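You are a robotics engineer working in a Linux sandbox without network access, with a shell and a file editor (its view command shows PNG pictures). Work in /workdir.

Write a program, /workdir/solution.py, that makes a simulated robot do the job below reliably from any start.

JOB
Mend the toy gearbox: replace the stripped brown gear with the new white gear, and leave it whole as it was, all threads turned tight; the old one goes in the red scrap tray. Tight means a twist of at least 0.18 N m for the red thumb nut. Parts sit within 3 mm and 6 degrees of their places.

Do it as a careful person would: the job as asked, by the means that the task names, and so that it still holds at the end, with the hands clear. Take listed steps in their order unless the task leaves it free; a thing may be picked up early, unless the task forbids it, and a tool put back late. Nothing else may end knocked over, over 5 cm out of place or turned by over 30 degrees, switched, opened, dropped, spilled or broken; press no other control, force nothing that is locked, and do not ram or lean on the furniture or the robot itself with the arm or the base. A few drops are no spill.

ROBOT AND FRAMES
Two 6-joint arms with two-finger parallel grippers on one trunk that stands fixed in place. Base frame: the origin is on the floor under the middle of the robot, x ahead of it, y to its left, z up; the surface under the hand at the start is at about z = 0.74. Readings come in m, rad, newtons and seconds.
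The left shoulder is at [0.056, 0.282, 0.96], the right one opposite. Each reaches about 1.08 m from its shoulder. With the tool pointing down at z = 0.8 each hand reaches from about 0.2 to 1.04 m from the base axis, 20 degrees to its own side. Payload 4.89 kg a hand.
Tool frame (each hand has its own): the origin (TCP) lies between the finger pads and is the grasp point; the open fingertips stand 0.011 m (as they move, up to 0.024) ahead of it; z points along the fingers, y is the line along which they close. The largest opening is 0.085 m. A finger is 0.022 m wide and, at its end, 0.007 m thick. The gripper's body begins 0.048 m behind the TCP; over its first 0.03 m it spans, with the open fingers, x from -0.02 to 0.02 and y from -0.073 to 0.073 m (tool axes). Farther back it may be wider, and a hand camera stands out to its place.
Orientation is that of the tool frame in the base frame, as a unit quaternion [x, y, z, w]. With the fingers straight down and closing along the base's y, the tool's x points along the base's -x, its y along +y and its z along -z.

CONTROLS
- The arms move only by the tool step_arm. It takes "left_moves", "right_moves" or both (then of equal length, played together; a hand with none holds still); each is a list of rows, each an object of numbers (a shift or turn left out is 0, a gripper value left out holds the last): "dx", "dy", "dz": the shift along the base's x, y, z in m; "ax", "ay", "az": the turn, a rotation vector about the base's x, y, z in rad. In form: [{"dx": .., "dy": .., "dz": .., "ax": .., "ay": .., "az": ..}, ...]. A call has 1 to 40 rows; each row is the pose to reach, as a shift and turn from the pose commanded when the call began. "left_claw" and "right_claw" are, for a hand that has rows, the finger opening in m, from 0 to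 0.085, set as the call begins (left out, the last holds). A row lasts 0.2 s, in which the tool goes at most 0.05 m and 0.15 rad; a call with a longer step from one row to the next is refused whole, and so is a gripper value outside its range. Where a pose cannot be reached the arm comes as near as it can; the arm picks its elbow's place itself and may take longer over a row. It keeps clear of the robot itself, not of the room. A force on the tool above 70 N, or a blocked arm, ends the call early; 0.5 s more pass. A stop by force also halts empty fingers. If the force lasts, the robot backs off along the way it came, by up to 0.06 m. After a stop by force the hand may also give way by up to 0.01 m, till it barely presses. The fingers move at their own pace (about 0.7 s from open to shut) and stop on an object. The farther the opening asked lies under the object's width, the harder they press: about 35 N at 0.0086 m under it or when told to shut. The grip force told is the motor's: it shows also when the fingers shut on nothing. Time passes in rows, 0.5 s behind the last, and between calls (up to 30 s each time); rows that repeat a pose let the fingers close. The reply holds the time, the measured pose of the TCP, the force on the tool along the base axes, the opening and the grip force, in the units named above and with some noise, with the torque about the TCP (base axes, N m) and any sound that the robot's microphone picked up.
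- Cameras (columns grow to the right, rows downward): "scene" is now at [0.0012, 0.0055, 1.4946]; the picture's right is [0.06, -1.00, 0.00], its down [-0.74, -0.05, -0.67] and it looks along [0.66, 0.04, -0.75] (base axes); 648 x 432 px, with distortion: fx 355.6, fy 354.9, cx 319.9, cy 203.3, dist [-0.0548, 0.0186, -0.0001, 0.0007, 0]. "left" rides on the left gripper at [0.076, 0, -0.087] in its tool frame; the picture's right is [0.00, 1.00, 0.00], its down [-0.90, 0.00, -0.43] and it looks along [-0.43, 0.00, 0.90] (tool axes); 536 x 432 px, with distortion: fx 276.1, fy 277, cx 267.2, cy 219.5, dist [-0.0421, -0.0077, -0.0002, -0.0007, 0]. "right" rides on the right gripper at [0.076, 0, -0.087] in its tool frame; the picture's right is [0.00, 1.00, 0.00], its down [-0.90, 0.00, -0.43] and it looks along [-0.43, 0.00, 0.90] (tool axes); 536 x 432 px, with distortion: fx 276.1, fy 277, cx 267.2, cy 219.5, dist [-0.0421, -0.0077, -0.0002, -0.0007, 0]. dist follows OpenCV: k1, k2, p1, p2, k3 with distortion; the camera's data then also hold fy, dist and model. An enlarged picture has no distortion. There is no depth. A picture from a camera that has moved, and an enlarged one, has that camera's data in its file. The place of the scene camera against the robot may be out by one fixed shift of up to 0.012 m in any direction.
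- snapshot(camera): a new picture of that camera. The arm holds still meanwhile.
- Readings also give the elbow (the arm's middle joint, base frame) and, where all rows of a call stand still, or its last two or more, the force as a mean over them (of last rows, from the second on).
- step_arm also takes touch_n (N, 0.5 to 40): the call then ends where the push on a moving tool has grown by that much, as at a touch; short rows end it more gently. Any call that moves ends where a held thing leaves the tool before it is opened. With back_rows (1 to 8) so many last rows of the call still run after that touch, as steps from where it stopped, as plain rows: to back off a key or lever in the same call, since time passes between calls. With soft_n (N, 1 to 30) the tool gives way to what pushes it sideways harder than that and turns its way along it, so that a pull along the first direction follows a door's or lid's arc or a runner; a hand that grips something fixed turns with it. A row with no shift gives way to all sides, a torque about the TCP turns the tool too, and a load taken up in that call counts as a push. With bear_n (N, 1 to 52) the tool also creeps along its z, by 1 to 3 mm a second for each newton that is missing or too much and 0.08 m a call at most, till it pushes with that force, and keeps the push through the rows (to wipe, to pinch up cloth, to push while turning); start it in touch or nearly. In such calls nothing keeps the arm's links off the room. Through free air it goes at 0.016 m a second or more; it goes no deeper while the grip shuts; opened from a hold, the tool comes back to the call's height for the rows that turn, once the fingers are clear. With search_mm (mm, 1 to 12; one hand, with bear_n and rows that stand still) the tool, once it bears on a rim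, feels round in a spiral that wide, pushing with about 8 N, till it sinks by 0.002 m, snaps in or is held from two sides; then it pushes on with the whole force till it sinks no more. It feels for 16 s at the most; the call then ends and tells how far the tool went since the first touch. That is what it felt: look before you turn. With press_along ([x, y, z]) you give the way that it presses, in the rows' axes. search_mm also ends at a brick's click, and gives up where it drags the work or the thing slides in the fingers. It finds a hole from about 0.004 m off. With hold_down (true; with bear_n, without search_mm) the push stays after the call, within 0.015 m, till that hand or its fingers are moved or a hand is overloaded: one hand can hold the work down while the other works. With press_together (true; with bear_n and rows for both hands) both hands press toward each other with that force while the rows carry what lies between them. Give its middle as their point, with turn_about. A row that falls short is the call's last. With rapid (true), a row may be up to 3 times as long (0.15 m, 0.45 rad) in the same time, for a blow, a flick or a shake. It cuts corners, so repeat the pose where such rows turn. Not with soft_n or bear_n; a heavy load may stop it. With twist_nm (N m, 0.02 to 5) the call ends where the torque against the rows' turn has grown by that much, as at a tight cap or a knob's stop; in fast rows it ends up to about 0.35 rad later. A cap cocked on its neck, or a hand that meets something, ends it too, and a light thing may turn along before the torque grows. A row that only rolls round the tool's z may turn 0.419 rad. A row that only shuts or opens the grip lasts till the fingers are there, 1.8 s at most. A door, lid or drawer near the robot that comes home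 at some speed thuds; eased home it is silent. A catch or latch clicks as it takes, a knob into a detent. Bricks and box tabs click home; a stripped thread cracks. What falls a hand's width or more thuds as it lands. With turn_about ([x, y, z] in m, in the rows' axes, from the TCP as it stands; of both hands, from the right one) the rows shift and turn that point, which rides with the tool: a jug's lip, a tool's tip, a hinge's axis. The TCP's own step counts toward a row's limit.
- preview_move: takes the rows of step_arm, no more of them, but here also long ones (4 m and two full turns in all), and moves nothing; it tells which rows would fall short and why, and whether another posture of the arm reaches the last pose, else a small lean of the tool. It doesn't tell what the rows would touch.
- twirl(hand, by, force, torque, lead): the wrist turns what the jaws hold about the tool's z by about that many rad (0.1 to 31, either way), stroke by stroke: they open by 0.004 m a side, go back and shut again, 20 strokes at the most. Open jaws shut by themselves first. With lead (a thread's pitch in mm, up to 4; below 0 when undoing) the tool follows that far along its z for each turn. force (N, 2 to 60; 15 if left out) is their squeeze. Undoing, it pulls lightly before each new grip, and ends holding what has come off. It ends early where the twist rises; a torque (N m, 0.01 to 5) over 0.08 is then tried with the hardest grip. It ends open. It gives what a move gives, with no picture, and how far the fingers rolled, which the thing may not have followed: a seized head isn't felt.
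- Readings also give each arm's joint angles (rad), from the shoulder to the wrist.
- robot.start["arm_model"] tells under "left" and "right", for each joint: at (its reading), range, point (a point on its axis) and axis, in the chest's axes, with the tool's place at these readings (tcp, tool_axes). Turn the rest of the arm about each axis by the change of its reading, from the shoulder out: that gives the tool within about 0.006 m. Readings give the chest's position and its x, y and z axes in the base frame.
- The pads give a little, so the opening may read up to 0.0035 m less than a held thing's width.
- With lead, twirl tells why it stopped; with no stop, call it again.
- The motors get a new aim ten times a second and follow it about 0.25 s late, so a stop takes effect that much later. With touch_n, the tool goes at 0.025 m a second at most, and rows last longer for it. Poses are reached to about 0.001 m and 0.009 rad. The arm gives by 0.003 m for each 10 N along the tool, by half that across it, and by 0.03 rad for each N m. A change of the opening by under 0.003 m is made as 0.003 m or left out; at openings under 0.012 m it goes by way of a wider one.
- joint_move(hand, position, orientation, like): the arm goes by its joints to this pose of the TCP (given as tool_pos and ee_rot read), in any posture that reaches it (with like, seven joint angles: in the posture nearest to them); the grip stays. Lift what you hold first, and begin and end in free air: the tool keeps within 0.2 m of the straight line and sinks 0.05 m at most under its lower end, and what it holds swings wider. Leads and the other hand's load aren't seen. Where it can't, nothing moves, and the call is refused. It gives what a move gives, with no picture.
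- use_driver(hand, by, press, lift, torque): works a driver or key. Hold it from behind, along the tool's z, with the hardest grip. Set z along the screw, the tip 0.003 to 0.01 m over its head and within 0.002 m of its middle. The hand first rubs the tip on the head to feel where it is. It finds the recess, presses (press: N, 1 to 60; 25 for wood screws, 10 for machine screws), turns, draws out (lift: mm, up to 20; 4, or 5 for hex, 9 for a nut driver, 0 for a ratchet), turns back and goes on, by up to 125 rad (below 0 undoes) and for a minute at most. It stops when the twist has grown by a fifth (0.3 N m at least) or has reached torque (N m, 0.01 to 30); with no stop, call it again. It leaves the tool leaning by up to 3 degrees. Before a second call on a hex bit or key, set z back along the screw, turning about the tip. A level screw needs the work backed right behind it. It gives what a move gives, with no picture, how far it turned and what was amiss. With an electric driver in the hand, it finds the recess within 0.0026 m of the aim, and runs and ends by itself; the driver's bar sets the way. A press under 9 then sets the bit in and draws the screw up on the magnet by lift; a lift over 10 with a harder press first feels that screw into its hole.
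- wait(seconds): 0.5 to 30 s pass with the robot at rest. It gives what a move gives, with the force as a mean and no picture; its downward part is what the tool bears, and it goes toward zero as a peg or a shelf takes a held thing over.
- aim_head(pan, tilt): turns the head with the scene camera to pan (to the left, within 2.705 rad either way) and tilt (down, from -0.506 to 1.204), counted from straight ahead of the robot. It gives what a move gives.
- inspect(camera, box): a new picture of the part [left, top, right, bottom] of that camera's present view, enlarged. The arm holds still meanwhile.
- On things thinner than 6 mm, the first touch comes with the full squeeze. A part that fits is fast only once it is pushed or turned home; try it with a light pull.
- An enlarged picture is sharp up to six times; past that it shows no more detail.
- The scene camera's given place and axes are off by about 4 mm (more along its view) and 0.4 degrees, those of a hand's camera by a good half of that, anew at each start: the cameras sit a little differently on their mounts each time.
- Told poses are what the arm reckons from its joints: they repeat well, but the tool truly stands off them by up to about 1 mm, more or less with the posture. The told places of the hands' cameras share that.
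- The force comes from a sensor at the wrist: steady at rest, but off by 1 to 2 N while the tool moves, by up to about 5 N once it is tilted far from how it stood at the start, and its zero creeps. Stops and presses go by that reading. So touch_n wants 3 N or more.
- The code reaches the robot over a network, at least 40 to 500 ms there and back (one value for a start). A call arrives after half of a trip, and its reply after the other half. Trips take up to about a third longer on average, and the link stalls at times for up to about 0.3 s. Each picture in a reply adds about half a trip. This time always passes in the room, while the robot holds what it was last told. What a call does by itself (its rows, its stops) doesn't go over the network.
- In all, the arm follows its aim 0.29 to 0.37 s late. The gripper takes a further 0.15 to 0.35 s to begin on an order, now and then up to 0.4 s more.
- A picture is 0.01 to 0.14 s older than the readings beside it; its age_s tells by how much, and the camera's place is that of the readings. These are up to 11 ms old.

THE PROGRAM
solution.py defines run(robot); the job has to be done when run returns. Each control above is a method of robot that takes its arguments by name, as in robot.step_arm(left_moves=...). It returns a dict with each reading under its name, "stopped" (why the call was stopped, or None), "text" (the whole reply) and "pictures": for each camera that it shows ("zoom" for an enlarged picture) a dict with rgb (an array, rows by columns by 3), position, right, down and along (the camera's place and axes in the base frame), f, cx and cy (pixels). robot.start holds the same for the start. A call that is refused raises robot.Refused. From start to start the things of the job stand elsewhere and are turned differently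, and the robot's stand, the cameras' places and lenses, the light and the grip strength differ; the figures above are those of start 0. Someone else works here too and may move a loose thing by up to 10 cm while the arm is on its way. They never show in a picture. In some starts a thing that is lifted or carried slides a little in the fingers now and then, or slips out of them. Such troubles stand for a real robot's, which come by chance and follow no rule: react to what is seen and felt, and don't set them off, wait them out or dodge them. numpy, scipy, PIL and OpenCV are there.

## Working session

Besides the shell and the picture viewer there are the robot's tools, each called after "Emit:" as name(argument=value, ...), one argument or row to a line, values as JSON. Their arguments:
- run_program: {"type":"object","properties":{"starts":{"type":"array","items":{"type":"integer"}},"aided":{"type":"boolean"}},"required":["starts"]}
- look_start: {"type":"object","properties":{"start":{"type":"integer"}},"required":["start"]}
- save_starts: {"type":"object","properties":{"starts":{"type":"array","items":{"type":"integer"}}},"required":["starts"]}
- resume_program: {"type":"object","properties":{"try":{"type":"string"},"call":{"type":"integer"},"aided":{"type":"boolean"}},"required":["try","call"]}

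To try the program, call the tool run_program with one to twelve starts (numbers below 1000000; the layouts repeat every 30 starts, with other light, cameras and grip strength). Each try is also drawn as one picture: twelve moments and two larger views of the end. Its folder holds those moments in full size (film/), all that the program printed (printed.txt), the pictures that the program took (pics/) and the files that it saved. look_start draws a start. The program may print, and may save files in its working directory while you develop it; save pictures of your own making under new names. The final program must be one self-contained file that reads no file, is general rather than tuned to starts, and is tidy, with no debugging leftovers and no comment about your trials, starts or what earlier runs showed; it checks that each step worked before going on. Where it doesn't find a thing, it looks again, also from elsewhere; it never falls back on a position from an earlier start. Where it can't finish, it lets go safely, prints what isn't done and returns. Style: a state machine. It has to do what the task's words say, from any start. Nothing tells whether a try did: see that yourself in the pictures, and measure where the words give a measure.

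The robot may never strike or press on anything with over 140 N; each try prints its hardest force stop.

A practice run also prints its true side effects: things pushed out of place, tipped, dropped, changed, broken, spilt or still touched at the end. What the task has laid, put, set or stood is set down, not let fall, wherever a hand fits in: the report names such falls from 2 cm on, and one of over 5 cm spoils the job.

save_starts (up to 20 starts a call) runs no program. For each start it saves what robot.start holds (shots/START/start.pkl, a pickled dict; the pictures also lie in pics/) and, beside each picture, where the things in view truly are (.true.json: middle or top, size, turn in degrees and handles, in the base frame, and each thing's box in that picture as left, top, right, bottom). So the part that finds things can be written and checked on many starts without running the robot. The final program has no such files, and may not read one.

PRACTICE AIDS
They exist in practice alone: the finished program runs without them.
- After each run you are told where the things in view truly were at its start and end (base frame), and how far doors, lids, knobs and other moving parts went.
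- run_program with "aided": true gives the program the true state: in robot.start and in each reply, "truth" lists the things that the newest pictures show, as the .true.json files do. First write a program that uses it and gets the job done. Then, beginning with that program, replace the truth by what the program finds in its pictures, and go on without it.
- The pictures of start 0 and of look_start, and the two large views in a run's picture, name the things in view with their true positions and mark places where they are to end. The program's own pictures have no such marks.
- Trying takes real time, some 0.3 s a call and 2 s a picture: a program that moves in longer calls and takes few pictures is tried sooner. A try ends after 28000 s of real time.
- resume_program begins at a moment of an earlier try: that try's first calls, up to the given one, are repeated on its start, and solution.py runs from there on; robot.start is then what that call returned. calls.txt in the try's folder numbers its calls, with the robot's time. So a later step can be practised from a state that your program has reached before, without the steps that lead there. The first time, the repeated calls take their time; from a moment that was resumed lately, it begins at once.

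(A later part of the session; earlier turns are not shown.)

```bash
cd /workdir && cat src/a_head.py src/b_vision.py
```

```text
"""Mends the toy gearbox with one arm, guided by its hand camera and by touch.

The nut, the bridge and the blue gear are laid aside, the brown gear goes into the scrap tray,
and the white gear and the other parts go on in turn. Things are found by matching their known
outlines with the edges in the pictures. Every step ends with a look at its result, and a step
that went wrong is taken up again from what is then seen.
"""
from contextlib import suppress
from dataclasses import dataclass, replace
from functools import cached_property
from itertools import product

import cv2
import numpy as np
from scipy import fft, ndimage
from scipy.optimize import least_squares
from scipy.signal import fftconvolve
from scipy.spatial.transform import Rotation as Rot

PI = np.pi
MM = 1e-3
UP = np.array([0.0, 0.0, 1.0])
DOWN = Rot.from_quat([0, 1, 0, 0])


class Setback(Exception):
    """A step did not work, and may be tried again."""


class GiveUp(Exception):
    """The job cannot be finished."""


# ---------------------------------------------------------------------------------- geometry

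class Pose:
    """A place and a turn; `a * b` is the pose b, given in the frame a, in the outer frame."""

    def __init__(self, at, turn=Rot.identity()):
        self.at, self.turn = np.array(at, float), turn

    def __mul__(self, other):
        return Pose(self.apply(other.at), self.turn * other.turn)

    def apply(self, points):
        return self.at + self.turn.apply(points)

    def inverse(self):
        return Pose(-self.turn.inv().apply(self.at), self.turn.inv())

    def nudged(self, shift, twist=(0, 0, 0)):
        return Pose(self.at + shift, Rot.from_rotvec(twist) * self.turn)

    def swung(self, pivot, twist):
        turn = Rot.from_rotvec(twist)
        return Pose(pivot + turn.apply(self.at - pivot), turn * self.turn)

    @property
    def axis(self):
        return self.turn.apply(UP)

    @property
    def tilt(self):
        return np.arccos(np.clip(self.axis[2], -1, 1))

    @property
    def yaw(self):
        x = self.turn.apply([1, 0, 0])
        return np.arctan2(x[1], x[0])


def level(at, yaw=0.0):
    return Pose(at, Rot.from_rotvec(UP * yaw))


def unit(vector):
    return vector / np.linalg.norm(vector)


def nearest(angle, to, period=2 * PI):
    return to + (angle - to + period / 2) % period - period / 2


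def shortest_turn(start, end):
    """The rotation vector that takes one direction to another."""
    cross = np.cross(start, end)
    sine = np.linalg.norm(cross)
    return np.arctan2(sine, np.dot(start, end)) * (cross / sine if sine > 1e-9 else np.array([1.0, 0, 0]))


# ---------------------------------------------------------------------------------- the things

def outline(points, tangents, z, weight, exact=True):
    """Edge points (given in mm) as rows of x, y, z, tangent x, tangent y, weight, exactness."""
    n = len(points)
    return np.c_[points.real * MM, points.imag * MM, np.full(n, z * MM),
                 tangents.real, tangents.imag, np.full(n, weight / n), np.full(n, exact)]


def circle(radius, z, weight, centre=0):
    out = np.exp(2j * PI * np.linspace(0, 1, int(24 + 6 * radius), endpoint=False))
    return outline(centre + radius * out, 1j * out, z, weight)


def teeth(root, tip, z, weight):
    """A toothed rim, however it is turned: its root and tip circles, and flanks between them."""
    out = np.exp(2j * PI * np.linspace(0, 1, int(12 * tip), endpoint=False))
    radii = np.resize([0.7 * root + 0.3 * tip, 0.3 * root + 0.7 * tip], len(out))
    return np.r_[circle(root, z, weight), circle(tip, z, 0.6 * weight),
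                 outline(radii * out, out, z, weight, exact=False)]


def rails(length, width, z, weight, way=1):
    """Two parallel edges, along x or (way=1j) along y."""
    along = np.linspace(-0.45, 0.45, int(4 + length / 3)) * length
    points = np.r_[along - 0.5j * width, along + 0.5j * width]
    return outline(way * points, np.full(len(points), way), z, weight)


def rectangle(length, width, z, weight):
    return np.r_[rails(length, width, z, weight * 2 / 3), rails(width, length, z, weight / 3, way=1j)]


# Colours: hue and its play in degrees, least and most saturation.
RED = (0, 11, 0.11, 1)
BROWN = (36, 8, 0.07, 0.21)
YELLOW = (46, 10, 0.15, 1)
GREEN = (138, 18, 0.08, 1)
BLUE = (-137, 16, 0.1, 1)
CLEAR = (-152, 25, 0.016, 0.08)
GREY = (0, 180, 0, 0.05)


@dataclass(eq=False)
class Thing:
    name: str
    shape: np.ndarray      # its edges as seen from above, from the middle of its foot
    colour: tuple
    sure: float            # the match from which on it counts as seen upright,
    likely: float          # and as seen in any attitude
    radius: float          # its footprint is all within `radius` of a line `stretch` to each side
    height: float
    stretch: float = 0.0
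    more: tuple = ()       # its other edges; none if either side may be up
    drums: tuple = ()      # its bulk as radius, foot and top in mm, the widest first
    width: float = 0.0     # between the fingers, where they take it by its top,
    tips: float = 0.0      # and their height over its foot
    seat: tuple = ()       # its foot in the gearbox's frame
    post: float = 0.0      # the top of what it goes on

    @cached_property
    def overturned(self):
        return Pose(self.height * UP, Rot.from_rotvec([PI, 0, 0]))

    @cached_property
    def body(self):
        mirrored = np.c_[self.shape[:, :2], self.height - self.shape[:, 2], self.shape[:, 3:]]
        return np.vstack([self.shape, *(self.more or [mirrored])])

    def showing(self, pose, eye):
        """Those of its edges that its bulk does not hide from an eye."""
        way = unit(pose.inverse().apply(eye))
        x, y, z = self.body[:, :3].T[..., None] / MM + way[:, None, None] * np.geomspace(1.5, 50, 16)
        out = np.hypot(np.maximum(np.abs(x) - self.stretch / MM, 0), y) + 0.5
        hidden = [(out < radius) & (z > foot) & (z < top) for radius, foot, top in self.drums]
        return self.body[~np.any(hidden, axis=(0, 2))]


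def floor(length, width, z):
    return np.vstack([rails(length, w, z, 1) for w in np.arange(width, 0, -10)])


def step_gear(name, colour, sure, likely):
    return Thing(name, np.r_[teeth(19.8, 22, 7, 1), teeth(6.8, 9, 22, 0.5), circle(2.25, 22, 0.7)],
                 colour, sure, likely, radius=0.022, height=0.022, more=(teeth(19.8, 22, 0, 1), circle(2.25, 0, 0.7)),
                 drums=((22, 0, 7), (9, 0, 22)), width=0.016, tips=0.0095, seat=(PIN_X, 0, 0.012), post=PIN_TOP)


# The gearbox's frame lies on the table under the stud, with x from the motor to the green gear.
STUD_TOP, PIN_TOP, PIN_X, THREAD_START = 0.067, 0.038, -0.0335, 0.0625
PLATE = np.vstack([rectangle(222, 88, 6, 2)]
                  + [circle(3, 7, 0.15, x + 1j * y) for x in (-105, 105) for y in (-37, 37)])
POSTS = np.r_[circle(2, 67, 0.8), circle(3, 66, 1), circle(2, 36, 0.3, PIN_X / MM), circle(0.9, 38, 0.8, PIN_X / MM)]
# What stays in the case, as x, radius and top in mm: the orange and green gears, the motor, the pillars.
FIXTURES = [(28.5, 20, 19), (28.5, 6, 27), (61.5, 12, 19), (61.5, 8, 33), (-64, 10, 43),
            (86, 13, 46), (-86, 13, 46), (86, 3, 54), (-86, 3, 54)]
TRAY_FLOOR = 0.004

NUT = Thing('red thumb nut',
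            np.r_[circle(5.05, 14, 1), circle(3.15, 14, 0.6), circle(12, 14, 0.5), circle(12.7, 12.8, 0.5)],
            RED, sure=0.6, likely=0.22, radius=0.013, height=0.014, drums=((13, 1, 13), (12, 0, 14)),
            width=0.026, tips=0.0025, seat=(0, 0, 0.056), post=STUD_TOP)
BRIDGE = Thing('clear bridge',
               np.vstack([rectangle(188, 22, 10, 2), circle(3.6, 10, 0.4)]
                         + [circle(3.2, 10, 0.3, x) for x in (-86, 86)]),
               CLEAR, sure=0.42, likely=0.42, radius=0.012, height=0.010, stretch=0.085, drums=((11, 0, 10),),
               width=0.022, tips=0.002, seat=(0, 0, 0.046), post=STUD_TOP)
BLUE_GEAR = Thing('blue gear', np.r_[teeth(23.8, 26, 21, 1), circle(9, 33, 0.5), circle(3.25, 33, 0.7)],
                  BLUE, sure=0.25, likely=0.15, radius=0.026, height=0.033,
                  more=(teeth(23.8, 26, 15, 1), teeth(6.8, 9, 0, 0.5), circle(3.25, 0, 0.7)),
                  drums=((26, 15, 21), (9, 0, 33)), width=0.018, tips=0.0225, seat=(0, 0, 0.012), post=STUD_TOP)
OLD_GEAR = step_gear('stripped brown gear', BROWN, sure=0.16, likely=0.12)
NEW_GEAR = step_gear('new white gear', GREY, sure=0.22, likely=0.17)
TRAY = Thing('red scrap tray', np.r_[rectangle(100, 85, 24, 1), rectangle(94, 79, 24, 0.5)],
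             RED, sure=0.3, likely=0.3, radius=0.052, height=0.024, stretch=0.012, more=(floor(94, 79, TRAY_FLOOR / MM),))
GEARBOX = Thing('gearbox', PLATE, YELLOW, sure=0.35, likely=0.35, radius=0.046, height=0.07, stretch=0.08,
                more=(POSTS, floor(222, 88, 6), floor(194, 64, 12), rectangle(188, 56, 15, 1),
                      *(circle(radius, top, 1, x) for x, radius, top in FIXTURES)))

ASIDE, SCRAP, MOUNT = 'laid aside', 'in the scrap tray', 'mounted'
STEPS = [(NUT, ASIDE), (BRIDGE, ASIDE), (BLUE_GEAR, ASIDE), (OLD_GEAR, SCRAP),
         (NEW_GEAR, MOUNT), (BLUE_GEAR, MOUNT), (BRIDGE, MOUNT), (NUT, MOUNT),
         (OLD_GEAR, SCRAP)]    # once more, to see that it has stayed there


def middle(thing, pose):
    return pose.apply(thing.height / 2 * UP)


def cloud(thing, pose):
    return pose.apply(thing.body[:, :3])


def gap(thing, pose, points):
    """How far points lie outside a thing's footprint."""
    offset = np.asarray(points)[..., :2] - middle(thing, pose)[:2]
    way = np.array([np.cos(pose.yaw), np.sin(pose.yaw)])
    along = np.clip(offset @ way, -thing.stretch, thing.stretch)
    return np.linalg.norm(offset - along[..., None] * way, axis=-1) - thing.radius


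def spine(thing, pose):
    return pose.apply(np.outer(np.linspace(-1, 1, 13), [thing.stretch, 0, 0]) + thing.height / 2 * UP)


# ---------------------------------------------------------------------------------- seeing

def edge_field(rgb):
    """A complex picture: its size tells how clear an edge is, its angle is twice the normal's."""
    logs = np.log(cv2.GaussianBlur(rgb, (0, 0), 1.0) + 12)
    grey = logs.mean(2, keepdims=True)
    planes = np.dstack([grey, logs - grey])
    slope = cv2.Sobel(planes, cv2.CV_32F, 1, 0) + 1j * cv2.Sobel(planes, cv2.CV_32F, 0, 1)
    power = np.float32((np.abs(slope) ** 2).sum(2))
    grain = 4 * np.median(power) + 1e-3
    return (slope ** 2).sum(2) / (cv2.GaussianBlur(power, (0, 0), 2.0) + grain)


def sample(image, pixels):
    if np.iscomplexobj(image):
        return sample(np.float32(image.real), pixels) + 1j * sample(np.float32(image.imag), pixels)
    return cv2.remap(image, np.float32(pixels.real), np.float32(pixels.imag), cv2.INTER_LINEAR,
                     borderMode=cv2.BORDER_REPLICATE)


def grey_of(rgb):
    """The colour in which a picture shows pale grey things such as the table."""
    pixels = rgb.reshape(-1, 3)
    grey = pixels.mean(1)
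    pale = pixels[(grey >= np.median(grey)) & (np.ptp(pixels, axis=1) <= 0.4 * grey)]
    return np.median(pale if len(pale) else pixels, axis=0) + 1e-3


def painted(rgb, grey, colour):
    """Where a picture shows a colour."""
    hue, play, palest, deepest = colour
    mix = cv2.GaussianBlur(rgb, (0, 0), 0.8) / grey
    tint = mix @ np.exp(2j * PI * np.arange(3) / 3) / (mix.sum(-1) + 0.15)
    off = np.degrees(np.abs(np.angle(tint * np.exp(-1j * np.radians(hue)))))
    return (off <= play) & (np.abs(tint) >= palest) & (np.abs(tint) <= deepest) & (mix.mean(-1) > 0.1)


def camera_pose(picture):
    axes = np.array([picture['right'], picture['down'], picture['along']])
    return Pose(picture['position'], Rot.from_matrix(axes.T))


class View:
    """A picture and the pose of its camera. Pixels are complex numbers: column + 1j * row."""

    def __init__(self, picture, camera):
        self.picture, self.camera = picture, camera
        self.rgb = np.float32(picture['rgb'])

    @cached_property
    def edges(self):
        return edge_field(self.rgb)

    def pixels(self, points):
        lens = self.picture
        local = (points - self.camera.at) @ self.camera.turn.as_matrix()
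        depth = np.maximum(local[..., 2], MM)
        x, y = local[..., 0] / depth, local[..., 1] / depth
        if lens.get('dist') is not None:
            k1, k2, p1, p2, k3 = lens['dist']
            r = np.minimum(x * x + y * y, 2.0)
            gain = 1 + r * (k1 + r * (k2 + r * k3))
            x, y = (x * gain + 2 * p1 * x * y + p2 * (r + 2 * x * x),
                    y * gain + 2 * p2 * x * y + p1 * (r + 2 * y * y))
        return lens['cx'] + lens['f'] * x + 1j * (lens['cy'] + lens.get('fy', lens['f']) * y)

    def pixel_size(self, point):
        return max((point - self.camera.at) @ self.camera.axis, 0.02) / self.picture['f']

    def shows(self, pixels):
        rows, columns = self.rgb.shape[:2]
        return ((pixels.real > 2) & (pixels.real < columns - 3)
                & (pixels.imag > 2) & (pixels.imag < rows - 3))

    def plan(self, plane, cells, step):
        """The picture laid onto a plane (columns along its x), and where it covers the plane."""
        line = np.arange(-cells, cells + 1) * step
        x, y = plane.turn.apply([[1, 0, 0], [0, 1, 0]])
        pixels = self.pixels(plane.at + line[None, :, None] * x + line[:, None, None] * y)
        blur = max(0.4 * step / self.pixel_size(plane.at), 0.3)
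        return sample(cv2.GaussianBlur(self.rgb, (0, 0), blur), pixels), self.shows(pixels)

    def facing(self, point, cells, step):
        """A small picture from the same place, aimed at a point; there a pixel is `step` wide."""
        camera = self.camera.nudged(0, shortest_turn(self.camera.axis, point - self.camera.at))
        image, _ = self.plan(Pose(point, camera.turn), cells, step)
        return View(dict(rgb=image, f=np.linalg.norm(point - camera.at) / step, cx=cells, cy=cells), camera)

    def share(self, plane, cells, step, grey, colour, blur):
        """A plan of how much of a colour lies round each place."""
        image, covered = self.plan(plane, cells, step)
        return cv2.GaussianBlur(np.float32(painted(image, grey, colour) & covered), (0, 0), blur / step)

    def trace(self, shape, pose):
        """The pixels of a shape's edge points, and the normals there."""
        points = pose.apply(shape[:, :3])
        tangents = pose.turn.apply(np.c_[shape[:, 3:5], np.zeros(len(shape))])
        pixels = self.pixels(points)
        along = self.pixels(points + 0.1 * MM * tangents) - pixels
        return pixels, 1j * along / (np.abs(along) + 1e-12)

    def match(self, shape, pose):
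        pixels, normals = self.trace(shape, pose)
        agreement = (sample(self.edges, pixels[None])[0] * normals.conj() ** 2).real
        return np.average(np.clip(agreement, -1, 1) * self.shows(pixels), weights=shape[:, 5])

    def tinted(self, thing, pose, grey):
        """How much of a thing shows its colour."""
        inside = self.pixels(middle(thing, pose) / 4 + pose.apply(thing.shape[:, :3]) * 3 / 4)
        return np.mean(sample(np.float32(painted(self.rgb, grey, thing.colour)), inside[None]) * self.shows(inside))


def exact(shape):
    """Only the edges whose place is known exactly, with weights that add up to one."""
    rows = shape[shape[:, 6] > 0]
    rows[:, 5] /= rows[:, 5].sum()
    return rows


def scan(view, shape, pose, span, step, yaws=(0.0,)):
    """How well a shape matches when slid by up to `span` in its own plane: a map for each yaw."""
    size = int(np.hypot(shape[:, 0], shape[:, 1]).max() / step) + 2
    cells = int(span / step)
    maps = np.zeros((len(yaws), 2 * cells + 1, 2 * cells + 1))
    for z in np.unique(shape[:, 2]):
        rows = shape[shape[:, 2] == z]
        image, covered = view.plan(pose * Pose(z * UP), cells + size, step)
        field = edge_field(image) * covered
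        field /= np.maximum(1, np.abs(field))
        for k, spin in enumerate(np.exp(1j * np.array(yaws))):
            where = np.round(size * (1 + 1j) - spin * (rows[:, 0] + 1j * rows[:, 1]) / step)
            tangents = spin * (rows[:, 3] + 1j * rows[:, 4])
            stencil = np.zeros((2 * size + 1, 2 * size + 1), np.complex64)
            np.add.at(stencil, (np.int32(where.imag), np.int32(where.real)), -rows[:, 5] * tangents.conj() ** 2)
            maps[k] += fftconvolve(field, stencil, 'valid').real
    return maps / shape[:, 5].sum()


def peaks(maps, pose, step, count=1, yaws=(0.0,)):
    """The best places in such maps, as (value, pose)."""
    best, cells, found = maps.max(0), maps.shape[1] // 2, []
    for _ in range(count):
        row, column = np.unravel_index(best.argmax(), best.shape)
        shift = np.array([column - cells, row - cells, 0]) * step
        found.append((best[row, column], pose * level(shift, yaws[maps[:, row, column].argmax()])))
        cv2.circle(best, (int(column), int(row)), int(0.03 / step), -1, -1)
    return found


def fit(sights, guess, spread, window=0.6 * MM):
    """Draws shapes onto the edges of their views; `spread` tells how far the six freedoms may give."""
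    steps = np.linspace(-2.5, 2.5, 21)
    stiffness = (np.array(spread) + 1e-7) ** -2
    change = np.zeros(6)

    def posed(c):
        return guess.nudged(c[:3], c[3:])

    for width in np.geomspace(window, 0.15 * MM, 10):
        matrix, vector = np.diag(stiffness), -change * stiffness
        for view, shape in sights:
            rows = exact(shape)
            pixels, normals = view.trace(rows, posed(change))
            reach = max(width / view.pixel_size(guess.at), 1.2)
            field = sample(view.edges, pixels[:, None] + normals[:, None] * steps * reach)
            pull = np.maximum((field * normals.conj()[:, None] ** 2).real, 0) ** 3 * np.exp(-steps ** 2 / 2)
            total = pull.sum(1) + 1e-9
            trust = 60 * view.shows(pixels) * rows[:, 5] * total / (total + 1) / (0.3 * reach) ** 2
            moved = np.array([view.pixels(posed(change + d).apply(rows[:, :3])) for d in 1e-5 * np.eye(6)])
            slopes = ((moved - pixels) * normals.conj()).real / 1e-5
            matrix += slopes * trust @ slopes.T
            vector += slopes * trust @ (pull @ steps / total * reach)
        change += np.linalg.solve(matrix, vector)
    return np.mean([view.match(shape, posed(change)) for view, shape in sights]), posed(change)


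def best_of(matches):
    return max(matches, key=lambda match: match[0])


def pin_down(view, shape, guesses, span, spread, yaws=(0.0,)):
    """The best match of a shape near any of the guesses, as (match, pose)."""
    step = max(1.5 * view.pixel_size(guesses[0].at), 0.2 * MM)
    _, pose = best_of([peaks(scan(view, shape, guess, span, step, yaws), guess, step, 1, yaws)[0]
                       for guess in guesses])
    return fit([(view, shape)], pose, spread, window=1.5 * step)


def openness(thing, pose, view, least):
    """Discounts a wheel seen edge on: it would match any straight edge."""
    return 1.0 if thing.stretch else min(1.0, least + 1.3 * abs(unit(view.camera.at - pose.at) @ pose.axis))


def attitudes(thing, yaw):
    """The ways in which a part may lie."""
    if thing.stretch:
        return [Rot.from_euler('xyz', [roll, pitch, yaw + turn]) for roll in np.arange(-3, 5) * PI / 8
                for pitch in np.linspace(-0.3, 0.3, 7) for turn in np.linspace(-0.15, 0.15, 13)]
    k = np.arange(700 if thing.more else 350) + 0.5
    return Rot.from_euler('yz', np.c_[np.arccos(1 - k / 350), k * PI * (3 - 5 ** 0.5)])


def rough_poses(views, thing, clue, grey, count=12):
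    """The poses near a clue that suit several views best, out of all attitudes and a grid of places."""
    step, span = (1.6 if thing.stretch else 1.2) * MM, 0.024
    cells = int((thing.radius + thing.stretch + 1.5 * span) / step)
    size = fft.next_fast_len(2 * cells + 1)
    line = np.arange(-span, span, step)
    shifts = np.stack(np.meshgrid(line, line, line), -1).reshape(-1, 3)
    sights, found, distinct = [], [], []
    for view in (view.facing(clue.at, cells, step) for view in views):
        coloured = cv2.dilate(np.float32(painted(view.rgb, grey, thing.colour) | (thing is BRIDGE)), np.ones((3, 3)))
        field = np.complex64(view.edges / np.maximum(1, np.abs(view.edges)) * (0.25 + 0.75 * coloured))
        slid = np.round(view.pixels(clue.at + shifts) - cells * (1 + 1j))
        sights.append((view, fft.fft2(field, (size, size)), np.int32(slid.imag % size * size + slid.real % size)))
    for turn in attitudes(thing, clue.yaw):
        pose, total = Pose(clue.at - turn.apply(thing.height / 2 * UP), turn), 0
        for view, spectrum, slid in sights:
            rows = exact(thing.showing(pose, view.camera.at))
            pixels, normals = view.trace(rows, pose)
            stencil = np.zeros((size, size), np.complex64)
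            np.add.at(stencil, (np.int32(pixels.imag + 0.5), np.int32(pixels.real + 0.5)), rows[:, 5] * normals ** 2)
            matches = fft.ifft2(spectrum * fft.fft2(stencil).conj()).real
            total += openness(thing, pose, view, 0.3) * matches.ravel()[slid]
        found.append((total.max(), pose.nudged(shifts[total.argmax()])))
    for _, pose in sorted(found, key=lambda match: -match[0]):
        if len(distinct) < count and all(np.linalg.norm(pose.axis - other.axis) > 0.35
                                         or np.linalg.norm(pose.at - other.at) > 0.012 for other in distinct):
            distinct.append(pose)
    return distinct


def any_pose(views, thing, clue, grey):
    """The best match of a part near a clue, however it lies, as (match, pose)."""
    matches = []
    for pose in rough_poses(views, thing, clue, grey):
        for window in (1.6 * MM, 0.8 * MM):
            sights = [(view, thing.showing(pose, view.camera.at)) for view in views]
            pose = fit(sights, pose, (3 * MM, 3 * MM, 3 * MM, 0.2, 0.2, 0.2), window)[1]
        match = np.mean([view.match(shape, pose) * openness(thing, pose, view, 0.1)
                         * max(view.tinted(thing, pose, grey), 0.7 * (thing is BRIDGE)) for view, shape in sights])
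        matches.append((match, pose))
    return best_of(matches)



def spot_gearbox(view, centre, span):
    """Where a red nut stands over a blue gear over a yellow plate."""
    step, grey, clues = 4 * MM, grey_of(view.rgb), 1.0
    for colour, z, blur in ((YELLOW, 0.006, 0.04), (BLUE, 0.033, 0.015), (RED, 0.065, 0.008)):
        clues = clues * view.share(centre.nudged(z * UP), int(span / step), step, grey, colour, blur)
    return peaks(clues[None], centre, step)[0]


def solve_mount(sightings, mount, point):
    """The camera's mount with which all views agree on a point of known height, and that point."""
    def unpack(x):
        return mount.nudged(x[:3], x[3:6]), point + np.r_[x[6:], 0]

    def misses(x):
        camera, target = unpack(x)
        errors = []
        for view, tool, pixel in sightings:
            view.camera = tool * camera
            errors.append((view.pixels(target) - pixel) * view.pixel_size(target) / (0.12 * MM))
        return np.r_[np.real(errors), np.imag(errors), x[:3] / (6 * MM), x[3:6] / 0.005]

    solution = least_squares(misses, np.zeros(8), x_scale=MM, loss='soft_l1', f_scale=2)
    if np.median(np.abs(solution.fun)) > 4:
        raise Setback('the views of the nut do not agree')
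    return unpack(solution.x)
```

```bash
cd /workdir && cat src/c_arm.py
```

```text
# ---------------------------------------------------------------------------------- the arm

FINGER = 0.0238      # from the tool's origin to the tips of nearly shut fingers
WIDE_OPEN = 0.085
ELBOW_ROOM = 0.016   # how much wider than a part the fingers open
SWING = 0.14         # the most that a row turns
LEAN = 0.6           # how far the hand may lean near the table,
STOOP = 1.13         # and how far with its camera uppermost


def hand_at(at, yaw=0.0):
    """The tool pointing down; with yaw 0 its camera is on the robot's side."""
    return level(at, yaw) * Pose((0, 0, 0), DOWN)


def lean_and_yaw(tool):
    lean = shortest_turn(-UP, tool.axis)
    return lean, (Rot.from_rotvec(-lean) * tool.turn * DOWN.inv()).as_rotvec()[2]


def reach_of(opening):
    """From the tool's origin to the fingertips, which swing back as they open."""
    return FINGER - 0.0128 * (max(opening - 0.012, 0) / 0.073) ** 2


@dataclass
class Grasp:
    tool: Pose
    width: float       # of the part between the fingers
    opening: float     # of the fingers before they shut
    drawback: float

    def intrusion(self, points):
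        """How deep points reach into the way of the fingers, their links, the body and the camera."""
        x, y, z = self.tool.inverse().apply(points).T
        y, tips, inner, outer = np.abs(y), reach_of(self.width), self.width / 2, self.opening / 2
        columns = [((np.abs(x) < 0.0125) & (y > inner) & (y < outer + 0.0085), tips + MM),
                   ((np.abs(x) < 0.016) & (y > inner) & (y < outer + 0.022), tips - 0.02),
                   ((np.abs(x) < 0.03) & (y < 0.075), -0.03), ((x > 0) & (x < 0.11) & (y < 0.04), -0.055)]
        return max(np.max(front - z[inside], initial=0) for inside, front in columns)

    def lowest(self):
        """The height of the lowest corner of the fingertips, the body and the camera."""
        corners = np.array([[0.011, self.opening / 2 + 0.007, reach_of(self.width)], [0.03, 0.075, -0.035]])
        corners = np.vstack([corners, corners * [-1, 1, 1], [0.11, 0.04, -0.055]])
        return self.tool.apply(np.r_[corners, corners * [1, -1, 1]])[:, 2].min()


def grasps(part, pose):
    """Ways to take a part: by its top from about its axis, or across its rim from any side."""
    radius, foot, top = np.array(part.drums[0]) * MM
    for across, rim in ([((0, s, 0), 2 * radius) for s in (1, -1)] + [((0, 0, s), top - foot) for s in (1, -1)]
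                        if part.stretch else
                        [((-np.sin(spin), np.cos(spin), 0), 2 * radius) for spin in np.arange(24) * PI / 12]):
        across = pose.turn.apply(across)
        if abs(across[2]) > np.sin(LEAN):
            continue
        steepest = unit(across * across[2] - UP)
        ways = [Rot.from_rotvec(lean * across).apply(steepest) for lean in np.linspace(-LEAN, LEAN, 9)]
        for way in ways + [-pose.axis] * bool(pose.tilt < LEAN and rim == 2 * radius):
            turn = Rot.from_matrix(np.c_[np.cross(across, way), across, way])
            slant = np.linalg.norm(shortest_turn(-pose.axis, way))
            holds = [((foot + top) / 2, depth * MM, rim, 0.8 - 0.06 * depth) for depth in (7, 4.5, 2)]
            if slant < LEAN + 0.01:
                holds += [(part.tips + rise * MM + 0.011 * np.sin(slant), 0, part.width, 0.1 * rise) for rise in (0, 3)]
            for (z, depth, width, flaw), shift in product(holds, np.linspace(-1, 1, 7) * 0.075 if part.stretch else [0]):
                tool = Pose(pose.apply([shift, 0, z]) + (depth - reach_of(width)) * way, turn)
                for room, squeeze in ((ELBOW_ROOM, 0), (0.007, 0.2)):
                    yield Grasp(tool, width, width + room, slant + flaw + squeeze + 15 * abs(shift))


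class Arm:
    def __init__(self, robot, side):
        self.robot, self.side, self.reading = robot, side, robot.start
        self.sign = 1 if side == 'left' else -1
        self.lens = robot.start['pictures'][side]
        self.mount = self.pose.inverse() * camera_pose(self.lens)
        self.base = np.array([0.06, 0.42 * self.sign, 0.96])

    def read(self, name):
        return self.reading[f'{self.side}_{name}']

    @property
    def pose(self):
        return Pose(self.read('tool_pos'), Rot.from_quat(self.read('ee_rot')))

    @property
    def opening(self):
        return self.read('grip_width')

    def outward(self, point):
        return unit((point - self.base) * [1, 1, 0])

    def bearing(self, point):
        way = self.outward(point)
        return np.arctan2(way[1], way[0])

    def neutral(self, point):
        """The yaw in the middle of the wrist's range."""
        return self.bearing(point) - 0.16 * self.sign

    def slack(self, tool):
        """How much farther the arm could stretch at this pose."""
        wrist = tool.at - 0.242 * tool.axis - self.base
        heading = np.arctan2(wrist[1], wrist[0]) + self.sign * np.arcsin(min(1, 0.134 / np.hypot(*wrist[:2])))
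        ahead = np.array([np.cos(heading), np.sin(heading), 0])
        wrist = wrist - 0.1 * unit(np.cross(tool.axis, np.cross(UP, ahead)))
        return 0.8173 - np.hypot(wrist @ ahead, wrist[2])

    def within_reach(self, tool):
        while self.slack(tool) < 2 * MM:
            tool = tool.nudged(-2 * MM * self.outward(tool.at))
        return tool

    def leaned_to_reach(self, tool, pivot, headroom):
        """The pose, leaned outward about a point as far as is needed to reach it from above."""
        hinge = np.cross(self.outward(pivot), UP)
        for angle in np.linspace(0, LEAN, 31):
            leaned = tool.swung(pivot, angle * hinge)
            if self.slack(leaned.nudged(headroom * UP)) > 3 * MM:
                return leaned
        raise Setback('the place is out of reach')

    def play(self, poses, claw=None, **options):
        """Takes the tool through poses, a row each; tells why it stopped, if it did."""
        start = self.pose
        for first in range(0, len(poses), 40):
            rows = [dict(zip(('dx', 'dy', 'dz', 'ax', 'ay', 'az'),
                             map(float, np.r_[pose.at - start.at, (pose.turn * start.turn.inv()).as_rotvec()])))
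                    for pose in poses[first:first + 40]]
            if claw is not None:
                options[f'{self.side}_claw'] = float(claw)
            self.reading = self.robot.step_arm(**{f'{self.side}_moves': rows}, **options)
            if self.reading['stopped']:
                return self.reading['stopped']
            start = poses[first + len(rows) - 1]
        return None

    def coordinates(self, tool):
        """Place, lean, and the yaw that lies within the wrist's range."""
        lean, yaw = lean_and_yaw(tool)
        return np.r_[tool.at, lean[:2], nearest(yaw, self.neutral(tool.at))]

    def move(self, *waypoints, claw=None, pace=0.04):
        """Eases from pose to pose. No last step is so short that the arm would leave it out."""
        poses, here = [], self.coordinates(self.pose)
        for waypoint in waypoints:
            way = self.coordinates(waypoint) - here
            length, angle = np.linalg.norm(way[:3]), np.linalg.norm(way[3:5]) + abs(way[5])
            least = 1 / max(length / (2 * MM), angle / 0.015, 1e-9)
            if least > 1:
                continue
            count = int(np.ceil(PI / 2 * max(length / pace, angle / SWING)))
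            shares = (1 - np.cos(PI * np.arange(1, count) / count)) / 2
            for q in here + np.outer(np.r_[shares[shares < 1 - least], 1], way):
                poses.append(hand_at(q[:3], q[5]).nudged(0, np.r_[q[3:5], 0]))
            here = here + way
        if poses or claw is not None:
            stop = self.play(poses or [self.pose], claw)
            if stop or np.linalg.norm(self.pose.at - waypoints[-1].at) > 5 * MM:
                raise Setback(stop or 'the hand did not get there')

    def sink(self, tool, force, way=-UP):
        """Goes along a straight way to a pose; tells whether a touch ended that."""
        length = (tool.at - self.pose.at) @ way
        rests = np.linspace(length, 0, max(int(length / (2.6 * MM)), 1) + 1)[1:]
        return bool(self.play([tool.nudged(-rest * way) for rest in rests], touch_n=force))

    def park(self):
        self.move(self.pose, claw=WIDE_OPEN)
        self.move(hand_at([0.35, 0.62 * self.sign, 1.08]))

    def grip(self, opening):
        self.play([self.pose], opening)

    def load(self):
        """The downward force on the tool at rest, from a zero that creeps."""
        self.reading = self.robot.wait(seconds=1.5)
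        return -self.read('contact_force')[2]

    def twirl(self, **options):
        self.reading = self.robot.twirl(hand=self.side, **options)
        return self.reading['stopped'] or ''

    def snapshot(self):
        return View(self.robot.snapshot(camera=self.side)['pictures'][self.side], self.pose * self.mount)

    def zoom(self, points, margin):
        """An enlarged picture that shows the points and all within `margin` of them."""
        wide = View(self.lens, self.pose * self.mount)
        around = np.vstack([np.eye(3)[:2], -np.eye(3)[:2]]) * margin
        pixels = wide.pixels(np.reshape(points, (-1, 1, 3)) + around)
        low = np.array([pixels.real.min(), pixels.imag.min()])
        high = np.array([pixels.real.max(), pixels.imag.max()])
        frame = np.array(wide.rgb.shape[1::-1])
        size = frame * np.clip(((high - low) / frame).max(), 1 / 6, 1)
        corner = np.clip((low + high - size) / 2, 0, frame - size)
        box = [int(edge) for edge in np.r_[corner, corner + size]]
        return View(self.robot.inspect(camera=self.side, box=box)['pictures']['zoom'], wide.camera)
```

```bash
cd /workdir && sed -n 1,330p src/d_job.py
```

```text
# ---------------------------------------------------------------------------------- the job

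TABLE_GUESS = 0.74
TRAVEL = 0.122       # heights of the tool over the table: clear of the gearbox with a part in hand,
OVERVIEW = 0.26      # and for a wide view
TIGHT = 0.26         # N m, with a margin over the 0.18 that counts as tight
THREAD_TURNS = 7     # one more than it takes
CASE_WEIGHT = 2.3    # N
ROUNDS = 12          # tries for each step
MAP_CELLS, MAP_STEP = 160, 2 * MM

# Where the camera looks at the nut from to find its own place on the hand: yaw, x, y, height.
MOUNT_VIEWS = [(0, -0.02, 0, 0.12), (0, 0, 0, 0.025), (PI / 2, 0, 0, 0.025), (PI / 2, -0.03, 0.05, 0.05),
               (PI / 2, 0, 0, 0.09), (-PI / 2, 0, 0, 0.09), (-PI / 2, -0.03, -0.05, 0.05), (-PI / 2, 0, 0, 0.025)]
# Where it looks over the table from, counted from the gearbox.
VANTAGES = [(-0.08, 0), (0, 0.1), (0, -0.12), (-0.14, 0.16), (-0.14, -0.18), (-0.2, 0)]
# Where a part feels for its post, along (real) and across the gearbox.
FEELERS = np.array([0, -1.3, 1.3, 1.3j, -1.3j, -1.5 + 1.5j, 1.5 + 1.5j, 1.5 - 1.5j, -1.5 - 1.5j, -2.8, 2.8]) * MM


class Mender:
    """The state machine: each state is a method that returns the next one."""

    def __init__(self, robot):
        self.robot = robot
        self.arms = [Arm(robot, 'right'), Arm(robot, 'left')]
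        self.arm = None
        self.table = TABLE_GUESS
        self.grey = None       # the table's colour to the hand camera
        self.spots = None      # a grid of places on the table,
        self.bare = None       # and how far the bare table reaches round each
        self.places = {}       # where each thing was last seen or left
        self.held = None       # the pose of the part in hand, in the tool's frame,
        self.girth = 0.0       # and its width between the fingers
        self.misses = []       # the tool's poses in which it failed to get hold of the part
        self.steps = list(STEPS)
        self.rounds = 0
        self.trouble = ''

    def run(self):
        state = self.locate
        while state:
            try:
                state = state()
            except (Setback, self.robot.Refused) as trouble:
                self.trouble = str(trouble)
                self.rounds += 1
                state = self.recover if self.rounds < ROUNDS else self.give_up
            except GiveUp as trouble:
                self.trouble = str(trouble)
                state = self.give_up

    @property
    def part(self):
        return self.steps[0][0]

    @property
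    def goal(self):
        return self.steps[0][1]

    @property
    def gearbox(self):
        return self.places[GEARBOX]

    @property
    def work_yaw(self):
        """The hand's yaw with which the fingers close across the gearbox."""
        return nearest(self.gearbox.yaw, 0.5 * self.arm.sign, PI)

    def seat(self, part):
        return level(self.gearbox.apply(part.seat), self.work_yaw)

    def over(self, point, height):
        """The point at a height over the table."""
        return np.r_[point[:2], self.table + height]

    # ------------------------------------------------------------------ getting one's bearings

    def locate(self):
        """Finds the gearbox with the head camera, picks an arm and takes the other out of the way."""
        picture = self.robot.start['pictures']['scene']
        for pan in (None, 0.0, 0.5, -0.5):
            if pan is not None:
                for arm in self.arms:
                    arm.park()
                self.robot.aim_head(pan=pan, tilt=0.8)
                picture = self.robot.snapshot(camera='scene')['pictures']['scene']
            clue, place = spot_gearbox(View(picture, camera_pose(picture)), level([0.7, 0, self.table]), 0.6)
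            if clue > 0.05:
                break
        else:
            raise GiveUp('the gearbox is not to be seen')
        right, left = (arm.slack(hand_at(self.over(place.at, TRAVEL))) for arm in self.arms)
        working, idle = self.arms if min(left, 0.03) <= right else self.arms[::-1]
        idle.park()
        self.arm, self.places[GEARBOX] = working, place
        return self.survey

    def survey(self):
        """Finds the gearbox's place and heading with the hand camera, and maps the bare table."""
        for vantage in VANTAGES:
            view = self.overlook(vantage)
            _, place = spot_gearbox(view, level(self.gearbox.at), 0.15)
            match, plate = pin_down(view, PLATE, [place], 0.015, (5 * MM, 5 * MM, 0, 0, 0, 0.05),
                                    np.arange(0, PI, 0.02))
            if match > GEARBOX.sure:
                break
        else:
            raise GiveUp('the gearbox is not to be seen from near by')
        self.grey = grey_of(view.rgb)
        green = view.share(plate.nudged(0.02 * UP), 45, MAP_STEP, self.grey, GREEN, MAP_STEP)[33:58]
        self.places[GEARBOX] = plate * level((0, 0, 0), 0 if green[:, 45:].sum() > green[:, :45].sum() else PI)
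        self.map_table(view)
        return self.calibrate

    def map_table(self, view):
        line = np.arange(-MAP_CELLS, MAP_CELLS + 1) * MAP_STEP
        self.spots = self.gearbox.at[:2] + np.dstack(np.meshgrid(line, line))
        image, covered = view.plan(level(self.gearbox.at), MAP_CELLS, MAP_STEP)
        slope = ndimage.gaussian_gradient_magnitude(np.log(image.mean(2) + 12), 1.0)
        plain = covered & painted(image, self.grey, GREY) & (slope < 0.035)
        patches, _ = ndimage.label(ndimage.binary_erosion(plain, iterations=2))
        close = gap(GEARBOX, self.gearbox, self.spots) < 0.05
        table = patches == np.bincount(patches[close & (patches > 0)], minlength=2).argmax()
        self.bare = (ndimage.distance_transform_edt(table) + 2) * MAP_STEP

    def calibrate(self):
        """Finds the camera's true place on the hand from views of the nut, and feels the nut's height."""
        arm, top, sightings = self.arm, self.seat(NUT).apply(NUT.height * UP), []
        for yaw, *offset in MOUNT_VIEWS:
            arm.move(arm.within_reach(hand_at(top + offset, yaw)))
            view = arm.zoom(top, 0.026)
            match, nut = pin_down(view, NUT.shape, [level(top - (NUT.height + z) * UP) for z in (-0.005, 0, 0.005)],
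                                  0.016, (3 * MM, 3 * MM, 5 * MM, 0, 0, 0))
            if match > NUT.sure:
                sightings.append((view, arm.pose, view.pixels(nut.apply(NUT.height * UP))))
        if len(sightings) < len(MOUNT_VIEWS) - 2:
            raise Setback('the nut is not to be seen well')
        _, top = solve_mount(sightings, arm.mount, top)
        arm.move(hand_at(top + (FINGER + 0.014) * UP, self.work_yaw), claw=0.0)
        if not arm.sink(hand_at(top + (FINGER - 0.012) * UP, self.work_yaw), 4):
            raise Setback('the nut is not to be felt')
        arm.move(arm.pose.nudged(0.004 * UP))
        arm.sink(arm.pose.nudged(-0.008 * UP), 3)
        arm.mount, top = solve_mount(sightings, arm.mount, np.r_[top[:2], arm.pose.at[2] - FINGER])
        arm.move(arm.pose.nudged(0.012 * UP))
        self.table = top[2] - NUT.seat[2] - NUT.height
        self.places[GEARBOX] = level(self.over(top, 0), self.gearbox.yaw)
        for part in (NUT, BRIDGE, BLUE_GEAR, OLD_GEAR):
            self.places[part] = self.seat(part)
        self.rounds = 0
        return self.prepare

    # ------------------------------------------------------------------ going about and looking

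    def travel(self, tool, claw=None):
        """Goes up, across above everything on the table, and down to a pose or as near as it can."""
        arm, here = self.arm, self.arm.pose
        height = self.table + TRAVEL + (0.04 if self.held and not self.held_well() else 0)
        way = [pose.nudged(max(height - pose.at[2], 0) * UP) for pose in (here, tool)] + [tool]
        if np.linalg.norm((here.at - tool.at)[:2]) < 6 * MM and (here.turn * tool.turn.inv()).magnitude() < 0.1:
            way = [tool]
        arm.move(*map(arm.within_reach, way), claw=claw, pace=0.02 if self.held else 0.04)

    def overlook(self, vantage):
        self.travel(hand_at(self.over(self.gearbox.at[:2] + vantage, OVERVIEW)), claw=WIDE_OPEN)
        return self.arm.snapshot()

    def on_gearbox(self, pose):
        return gap(GEARBOX, self.gearbox, pose.at) < 0

    def yaw_for(self, thing, pose):
        """The handiest yaw at a thing; behind the gearbox the camera stays on the robot's side."""
        if thing is BRIDGE:
            return nearest(pose.yaw, self.work_yaw / 2, PI)
        if self.on_gearbox(pose):
            return self.work_yaw
        if self.arm.slack(hand_at(self.over(pose.at, 0.09))) < 0.005:
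            return self.arm.bearing(pose.at)
        return 0.0 if pose.at[0] > self.gearbox.at[0] + 0.04 else self.work_yaw

    def supports(self, thing, place):
        """The ways in which a thing near a place could stand upright."""
        poses = [level(self.over(place.at, 0), place.yaw)]
        if thing is not TRAY:
            if TRAY in self.places and gap(TRAY, self.places[TRAY], place.at) < 0.01:
                poses.append(poses[0].nudged(TRAY_FLOOR * UP))
            if np.linalg.norm((place.at - self.seat(thing).at)[:2]) < 0.03:
                poses.append(self.seat(thing))
        return poses

    def standing(self, thing, pose):
        """What a thing stands upright on, if it does."""
        support = min(self.supports(thing, pose), key=lambda other: abs(other.at[2] - pose.at[2]))
        return support if pose.tilt < 0.07 and abs(support.at[2] - pose.at[2]) < 3 * MM else None

    def recognise(self, thing, place, span=0.015):
        """A thing's pose from an enlarged picture, if it stands upright within `span` of a place."""
        poses, long = self.supports(thing, place), bool(thing.stretch)
        view = self.arm.zoom(np.vstack([spine(thing, pose) for pose in poses]), thing.radius + span)
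        match, pose = pin_down(view, thing.shape, poses, span, (2 * MM, 2 * MM, 1.5 * MM, 0.02, 0.02, 0.02 * long),
                               np.arange(-0.2, 0.21, 0.02) if long else (0.0,))
        support = self.standing(thing, pose)
        see_through = thing is BRIDGE and self.on_gearbox(pose)
        if match < thing.sure or not support or not see_through and view.tinted(thing, pose, self.grey) < 0.3:
            return None
        sight = view.camera.at - pose.at
        upright = level(pose.at + sight * (support.at[2] - pose.at[2]) / sight[2], pose.yaw)
        return fit([(view, thing.shape)], upright, (MM, MM, 0, 0, 0, 0.01 * long))[1]

    def study(self, thing, place):
        """A part's pose from enlarged pictures from three sides, however it lies near a place."""
        height = max(place.at[2] - self.table + 0.015, 0.03 * self.on_gearbox(place))
        clue, views = level(self.over(place.at, height), place.yaw), []
        for yaw in (1.9, 0, -1.9):
            x, y, _ = level(clue.at, yaw).apply([-0.05, 0, 0])
            self.travel(hand_at(self.over([min(x, self.gearbox.at[0] + 0.1), y], 0.2), yaw), claw=WIDE_OPEN)
            views.append(self.arm.zoom(spine(thing, clue), thing.radius + 0.025))
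        match, pose = any_pose(views, thing, clue, self.grey)
        if not thing.more and pose.axis @ (self.places[NUT].axis if thing is NUT else UP) < 0:
            pose = pose * thing.overturned    # both its sides look alike
        return pose if match > thing.likely else None

    def examine(self, thing):
        """Looks down on the place where a thing should stand, and notes it if it is there."""
        place = self.places[thing]
        tool = hand_at(self.over(place.at, TRAVEL), self.yaw_for(thing, place))
        if self.arm.slack(tool.nudged(-0.03 * self.arm.outward(place.at))) < 0:
            tool = self.arm.leaned_to_reach(tool, place.at, 0)
        self.travel(tool, None if self.held else WIDE_OPEN if thing is TRAY else thing.width + ELBOW_ROOM)
        pose = self.recognise(thing, place)
        if pose:
            self.places[thing] = pose
        return pose

    def clues(self, view, thing):
        """The likeliest places of a thing in a wide picture: on the table, or high up on the gearbox."""
        step, yaws = (2 * MM, np.arange(0, PI, 0.05)) if thing.stretch else (1.2 * MM, (0.0,))
        x, y, _ = self.places.get(thing, self.gearbox).at - self.gearbox.at
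        found = []
        for height, span, count in ((0, 0.36, 3), (0.042, 0.11, 1)):
            centre, cells = level(self.over(self.gearbox.at, height)), int(span / step)
            edges = scan(view, exact(thing.shape), centre, span, step, yaws)
            colour = view.share(centre.nudged(0.6 * thing.height * UP), cells, step, self.grey, thing.colour,
                                thing.radius / 2)
            line = np.arange(-cells, cells + 1) * step
            near_last_place = 1 + np.exp(-(np.hypot(line[None] - x, line[:, None] - y) / 0.2) ** 2)
            found += peaks((np.maximum(edges, 0) + 0.15) * (colour + 0.2) * near_last_place, centre, step, count, yaws)
        return [pose for _, pose in sorted(found, key=lambda clue: -clue[0])]

    def find(self, thing):
        """Looks for a thing where it should be, and then all over the table."""
        last = self.places.get(thing)
        if last and last.tilt < 0.5 and self.examine(thing):
            return self.places[thing]
        looks = [self.recognise] if thing is TRAY else [self.study] if last else [self.recognise, self.study]
        for look, vantage in product(looks, VANTAGES):
            for clue in self.clues(self.overlook(vantage), thing):
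                pose = look(thing, clue)
                if pose:
                    self.places[thing] = pose
                    if self.standing(thing, pose):
                        self.examine(thing)
                    return self.places[thing]
        raise GiveUp(f'the {thing.name} is not to be found')

    def sight_posts(self):
        """Notes where the stud and the pin stand now: the case has some play on its plate."""
        between = level(self.gearbox.apply([PIN_X / 2, 0, 0.105]), self.work_yaw)
        self.travel(hand_at(between.apply([self.arm.mount.at[0], 0, 0]), self.work_yaw), 0.06)
        view = self.arm.zoom(self.gearbox.apply([[0, 0, STUD_TOP], [PIN_X, 0, PIN_TOP]]), 0.008)
        match, pose = pin_down(view, POSTS, [self.gearbox], 2.5 * MM, (MM, MM, 0, 0, 0, 0.004))
        if match > 0.3:
            self.places[GEARBOX] = pose

    def look_in_hand(self):
        """Notes how the part sits in the fingers."""
        part, guess = self.part, self.arm.pose * self.held
        view = self.arm.zoom(spine(part, guess), part.radius + 0.008)
        guesses = [guess * Pose(z * MM * UP) for z in (0, 1.5, 3, -1.5, -3, -4.5, -6)]
        turn = 0.02 * bool(part.stretch)
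        match, pose = pin_down(view, part.shape, guesses, 0.008, (2 * MM, 2 * MM, 2 * MM, 0.03, 0.03, turn))
        if np.linalg.norm(shortest_turn(guess.axis, pose.axis)) < 0.03:
            straight = pose.swung(pose.apply(part.height * UP), shortest_turn(pose.axis, guess.axis))
            match, pose = fit([(view, part.shape)], straight, (MM, MM, MM, 0, 0, turn), 0.3 * MM)
        if match < 0.6 * part.sure:
            raise Setback(f'the {part.name} sits badly in the fingers')
        self.held = self.arm.pose.inverse() * pose

    # ------------------------------------------------------------------ taking and leaving a part

    def room(self, points):
        """How far points lie from the known things, but for the part at hand."""
        return np.min([gap(thing, pose, points) for thing, pose in self.places.items() if thing is not self.part], 0)

    def surroundings(self):
        """Points all over the known things and under them, but for the part at hand."""
        points = np.vstack([cloud(thing, pose) for thing, pose in self.places.items() if thing is not self.part])
        return np.vstack([points[points[:, 2] > self.table + drop] - drop * UP for drop in np.arange(0, 0.06, 0.012)])

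    def plan_grasp(self, pose):
        """The best way to take the part: clear of all else, within reach, and such that it can be set upright."""
        arm, around, liked = self.arm, self.surroundings(), self.yaw_for(self.part, pose)

        def awkwardness(grasp):
            tool = grasp.tool
            lean, yaw = lean_and_yaw(tool)
            x, _, z = tool.turn.inv().apply(pose.axis)
            camera_drop = -tool.turn.apply([1, 0, 0])[2]
            return (grasp.drawback + 0.5 * np.linalg.norm(lean) + 0.3 * abs(nearest(yaw, liked) - liked)
                    + (STOOP - LEAN) * (x < 0 and -z < np.cos(LEAN)) + 10 * max(camera_drop - 0.4, 0)
                    + 10 * (abs(arm.coordinates(tool)[5] - arm.neutral(tool.at)) > 2.7)
                    + 50 * max(tool.apply([0.11, 0, -0.07])[0] - max(self.gearbox.at[0] + 0.1, tool.at[0] + 0.02), 0)
                    + 200 * max(3 * MM - arm.slack(tool.nudged(0.02 * UP)), 0)
                    + 400 * max(self.table + MM - grasp.lowest(), 0)
                    + sum(np.linalg.norm(tool.at - miss.at) < 0.012 and (tool.turn * miss.turn.inv()).magnitude() < 0.4
                          for miss in self.misses))

        best, least = None, np.inf
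        for cost, grasp in sorted(((awkwardness(grasp), grasp) for grasp in grasps(self.part, pose)),
                                  key=lambda option: option[0]):
            if cost >= least:
                break
            cost += 400 * grasp.intrusion(around)
            if cost < least:
                best, least = grasp, cost
        if least > 12:
            raise Setback(f'there is no way to take the {self.part.name}')
        return best
```

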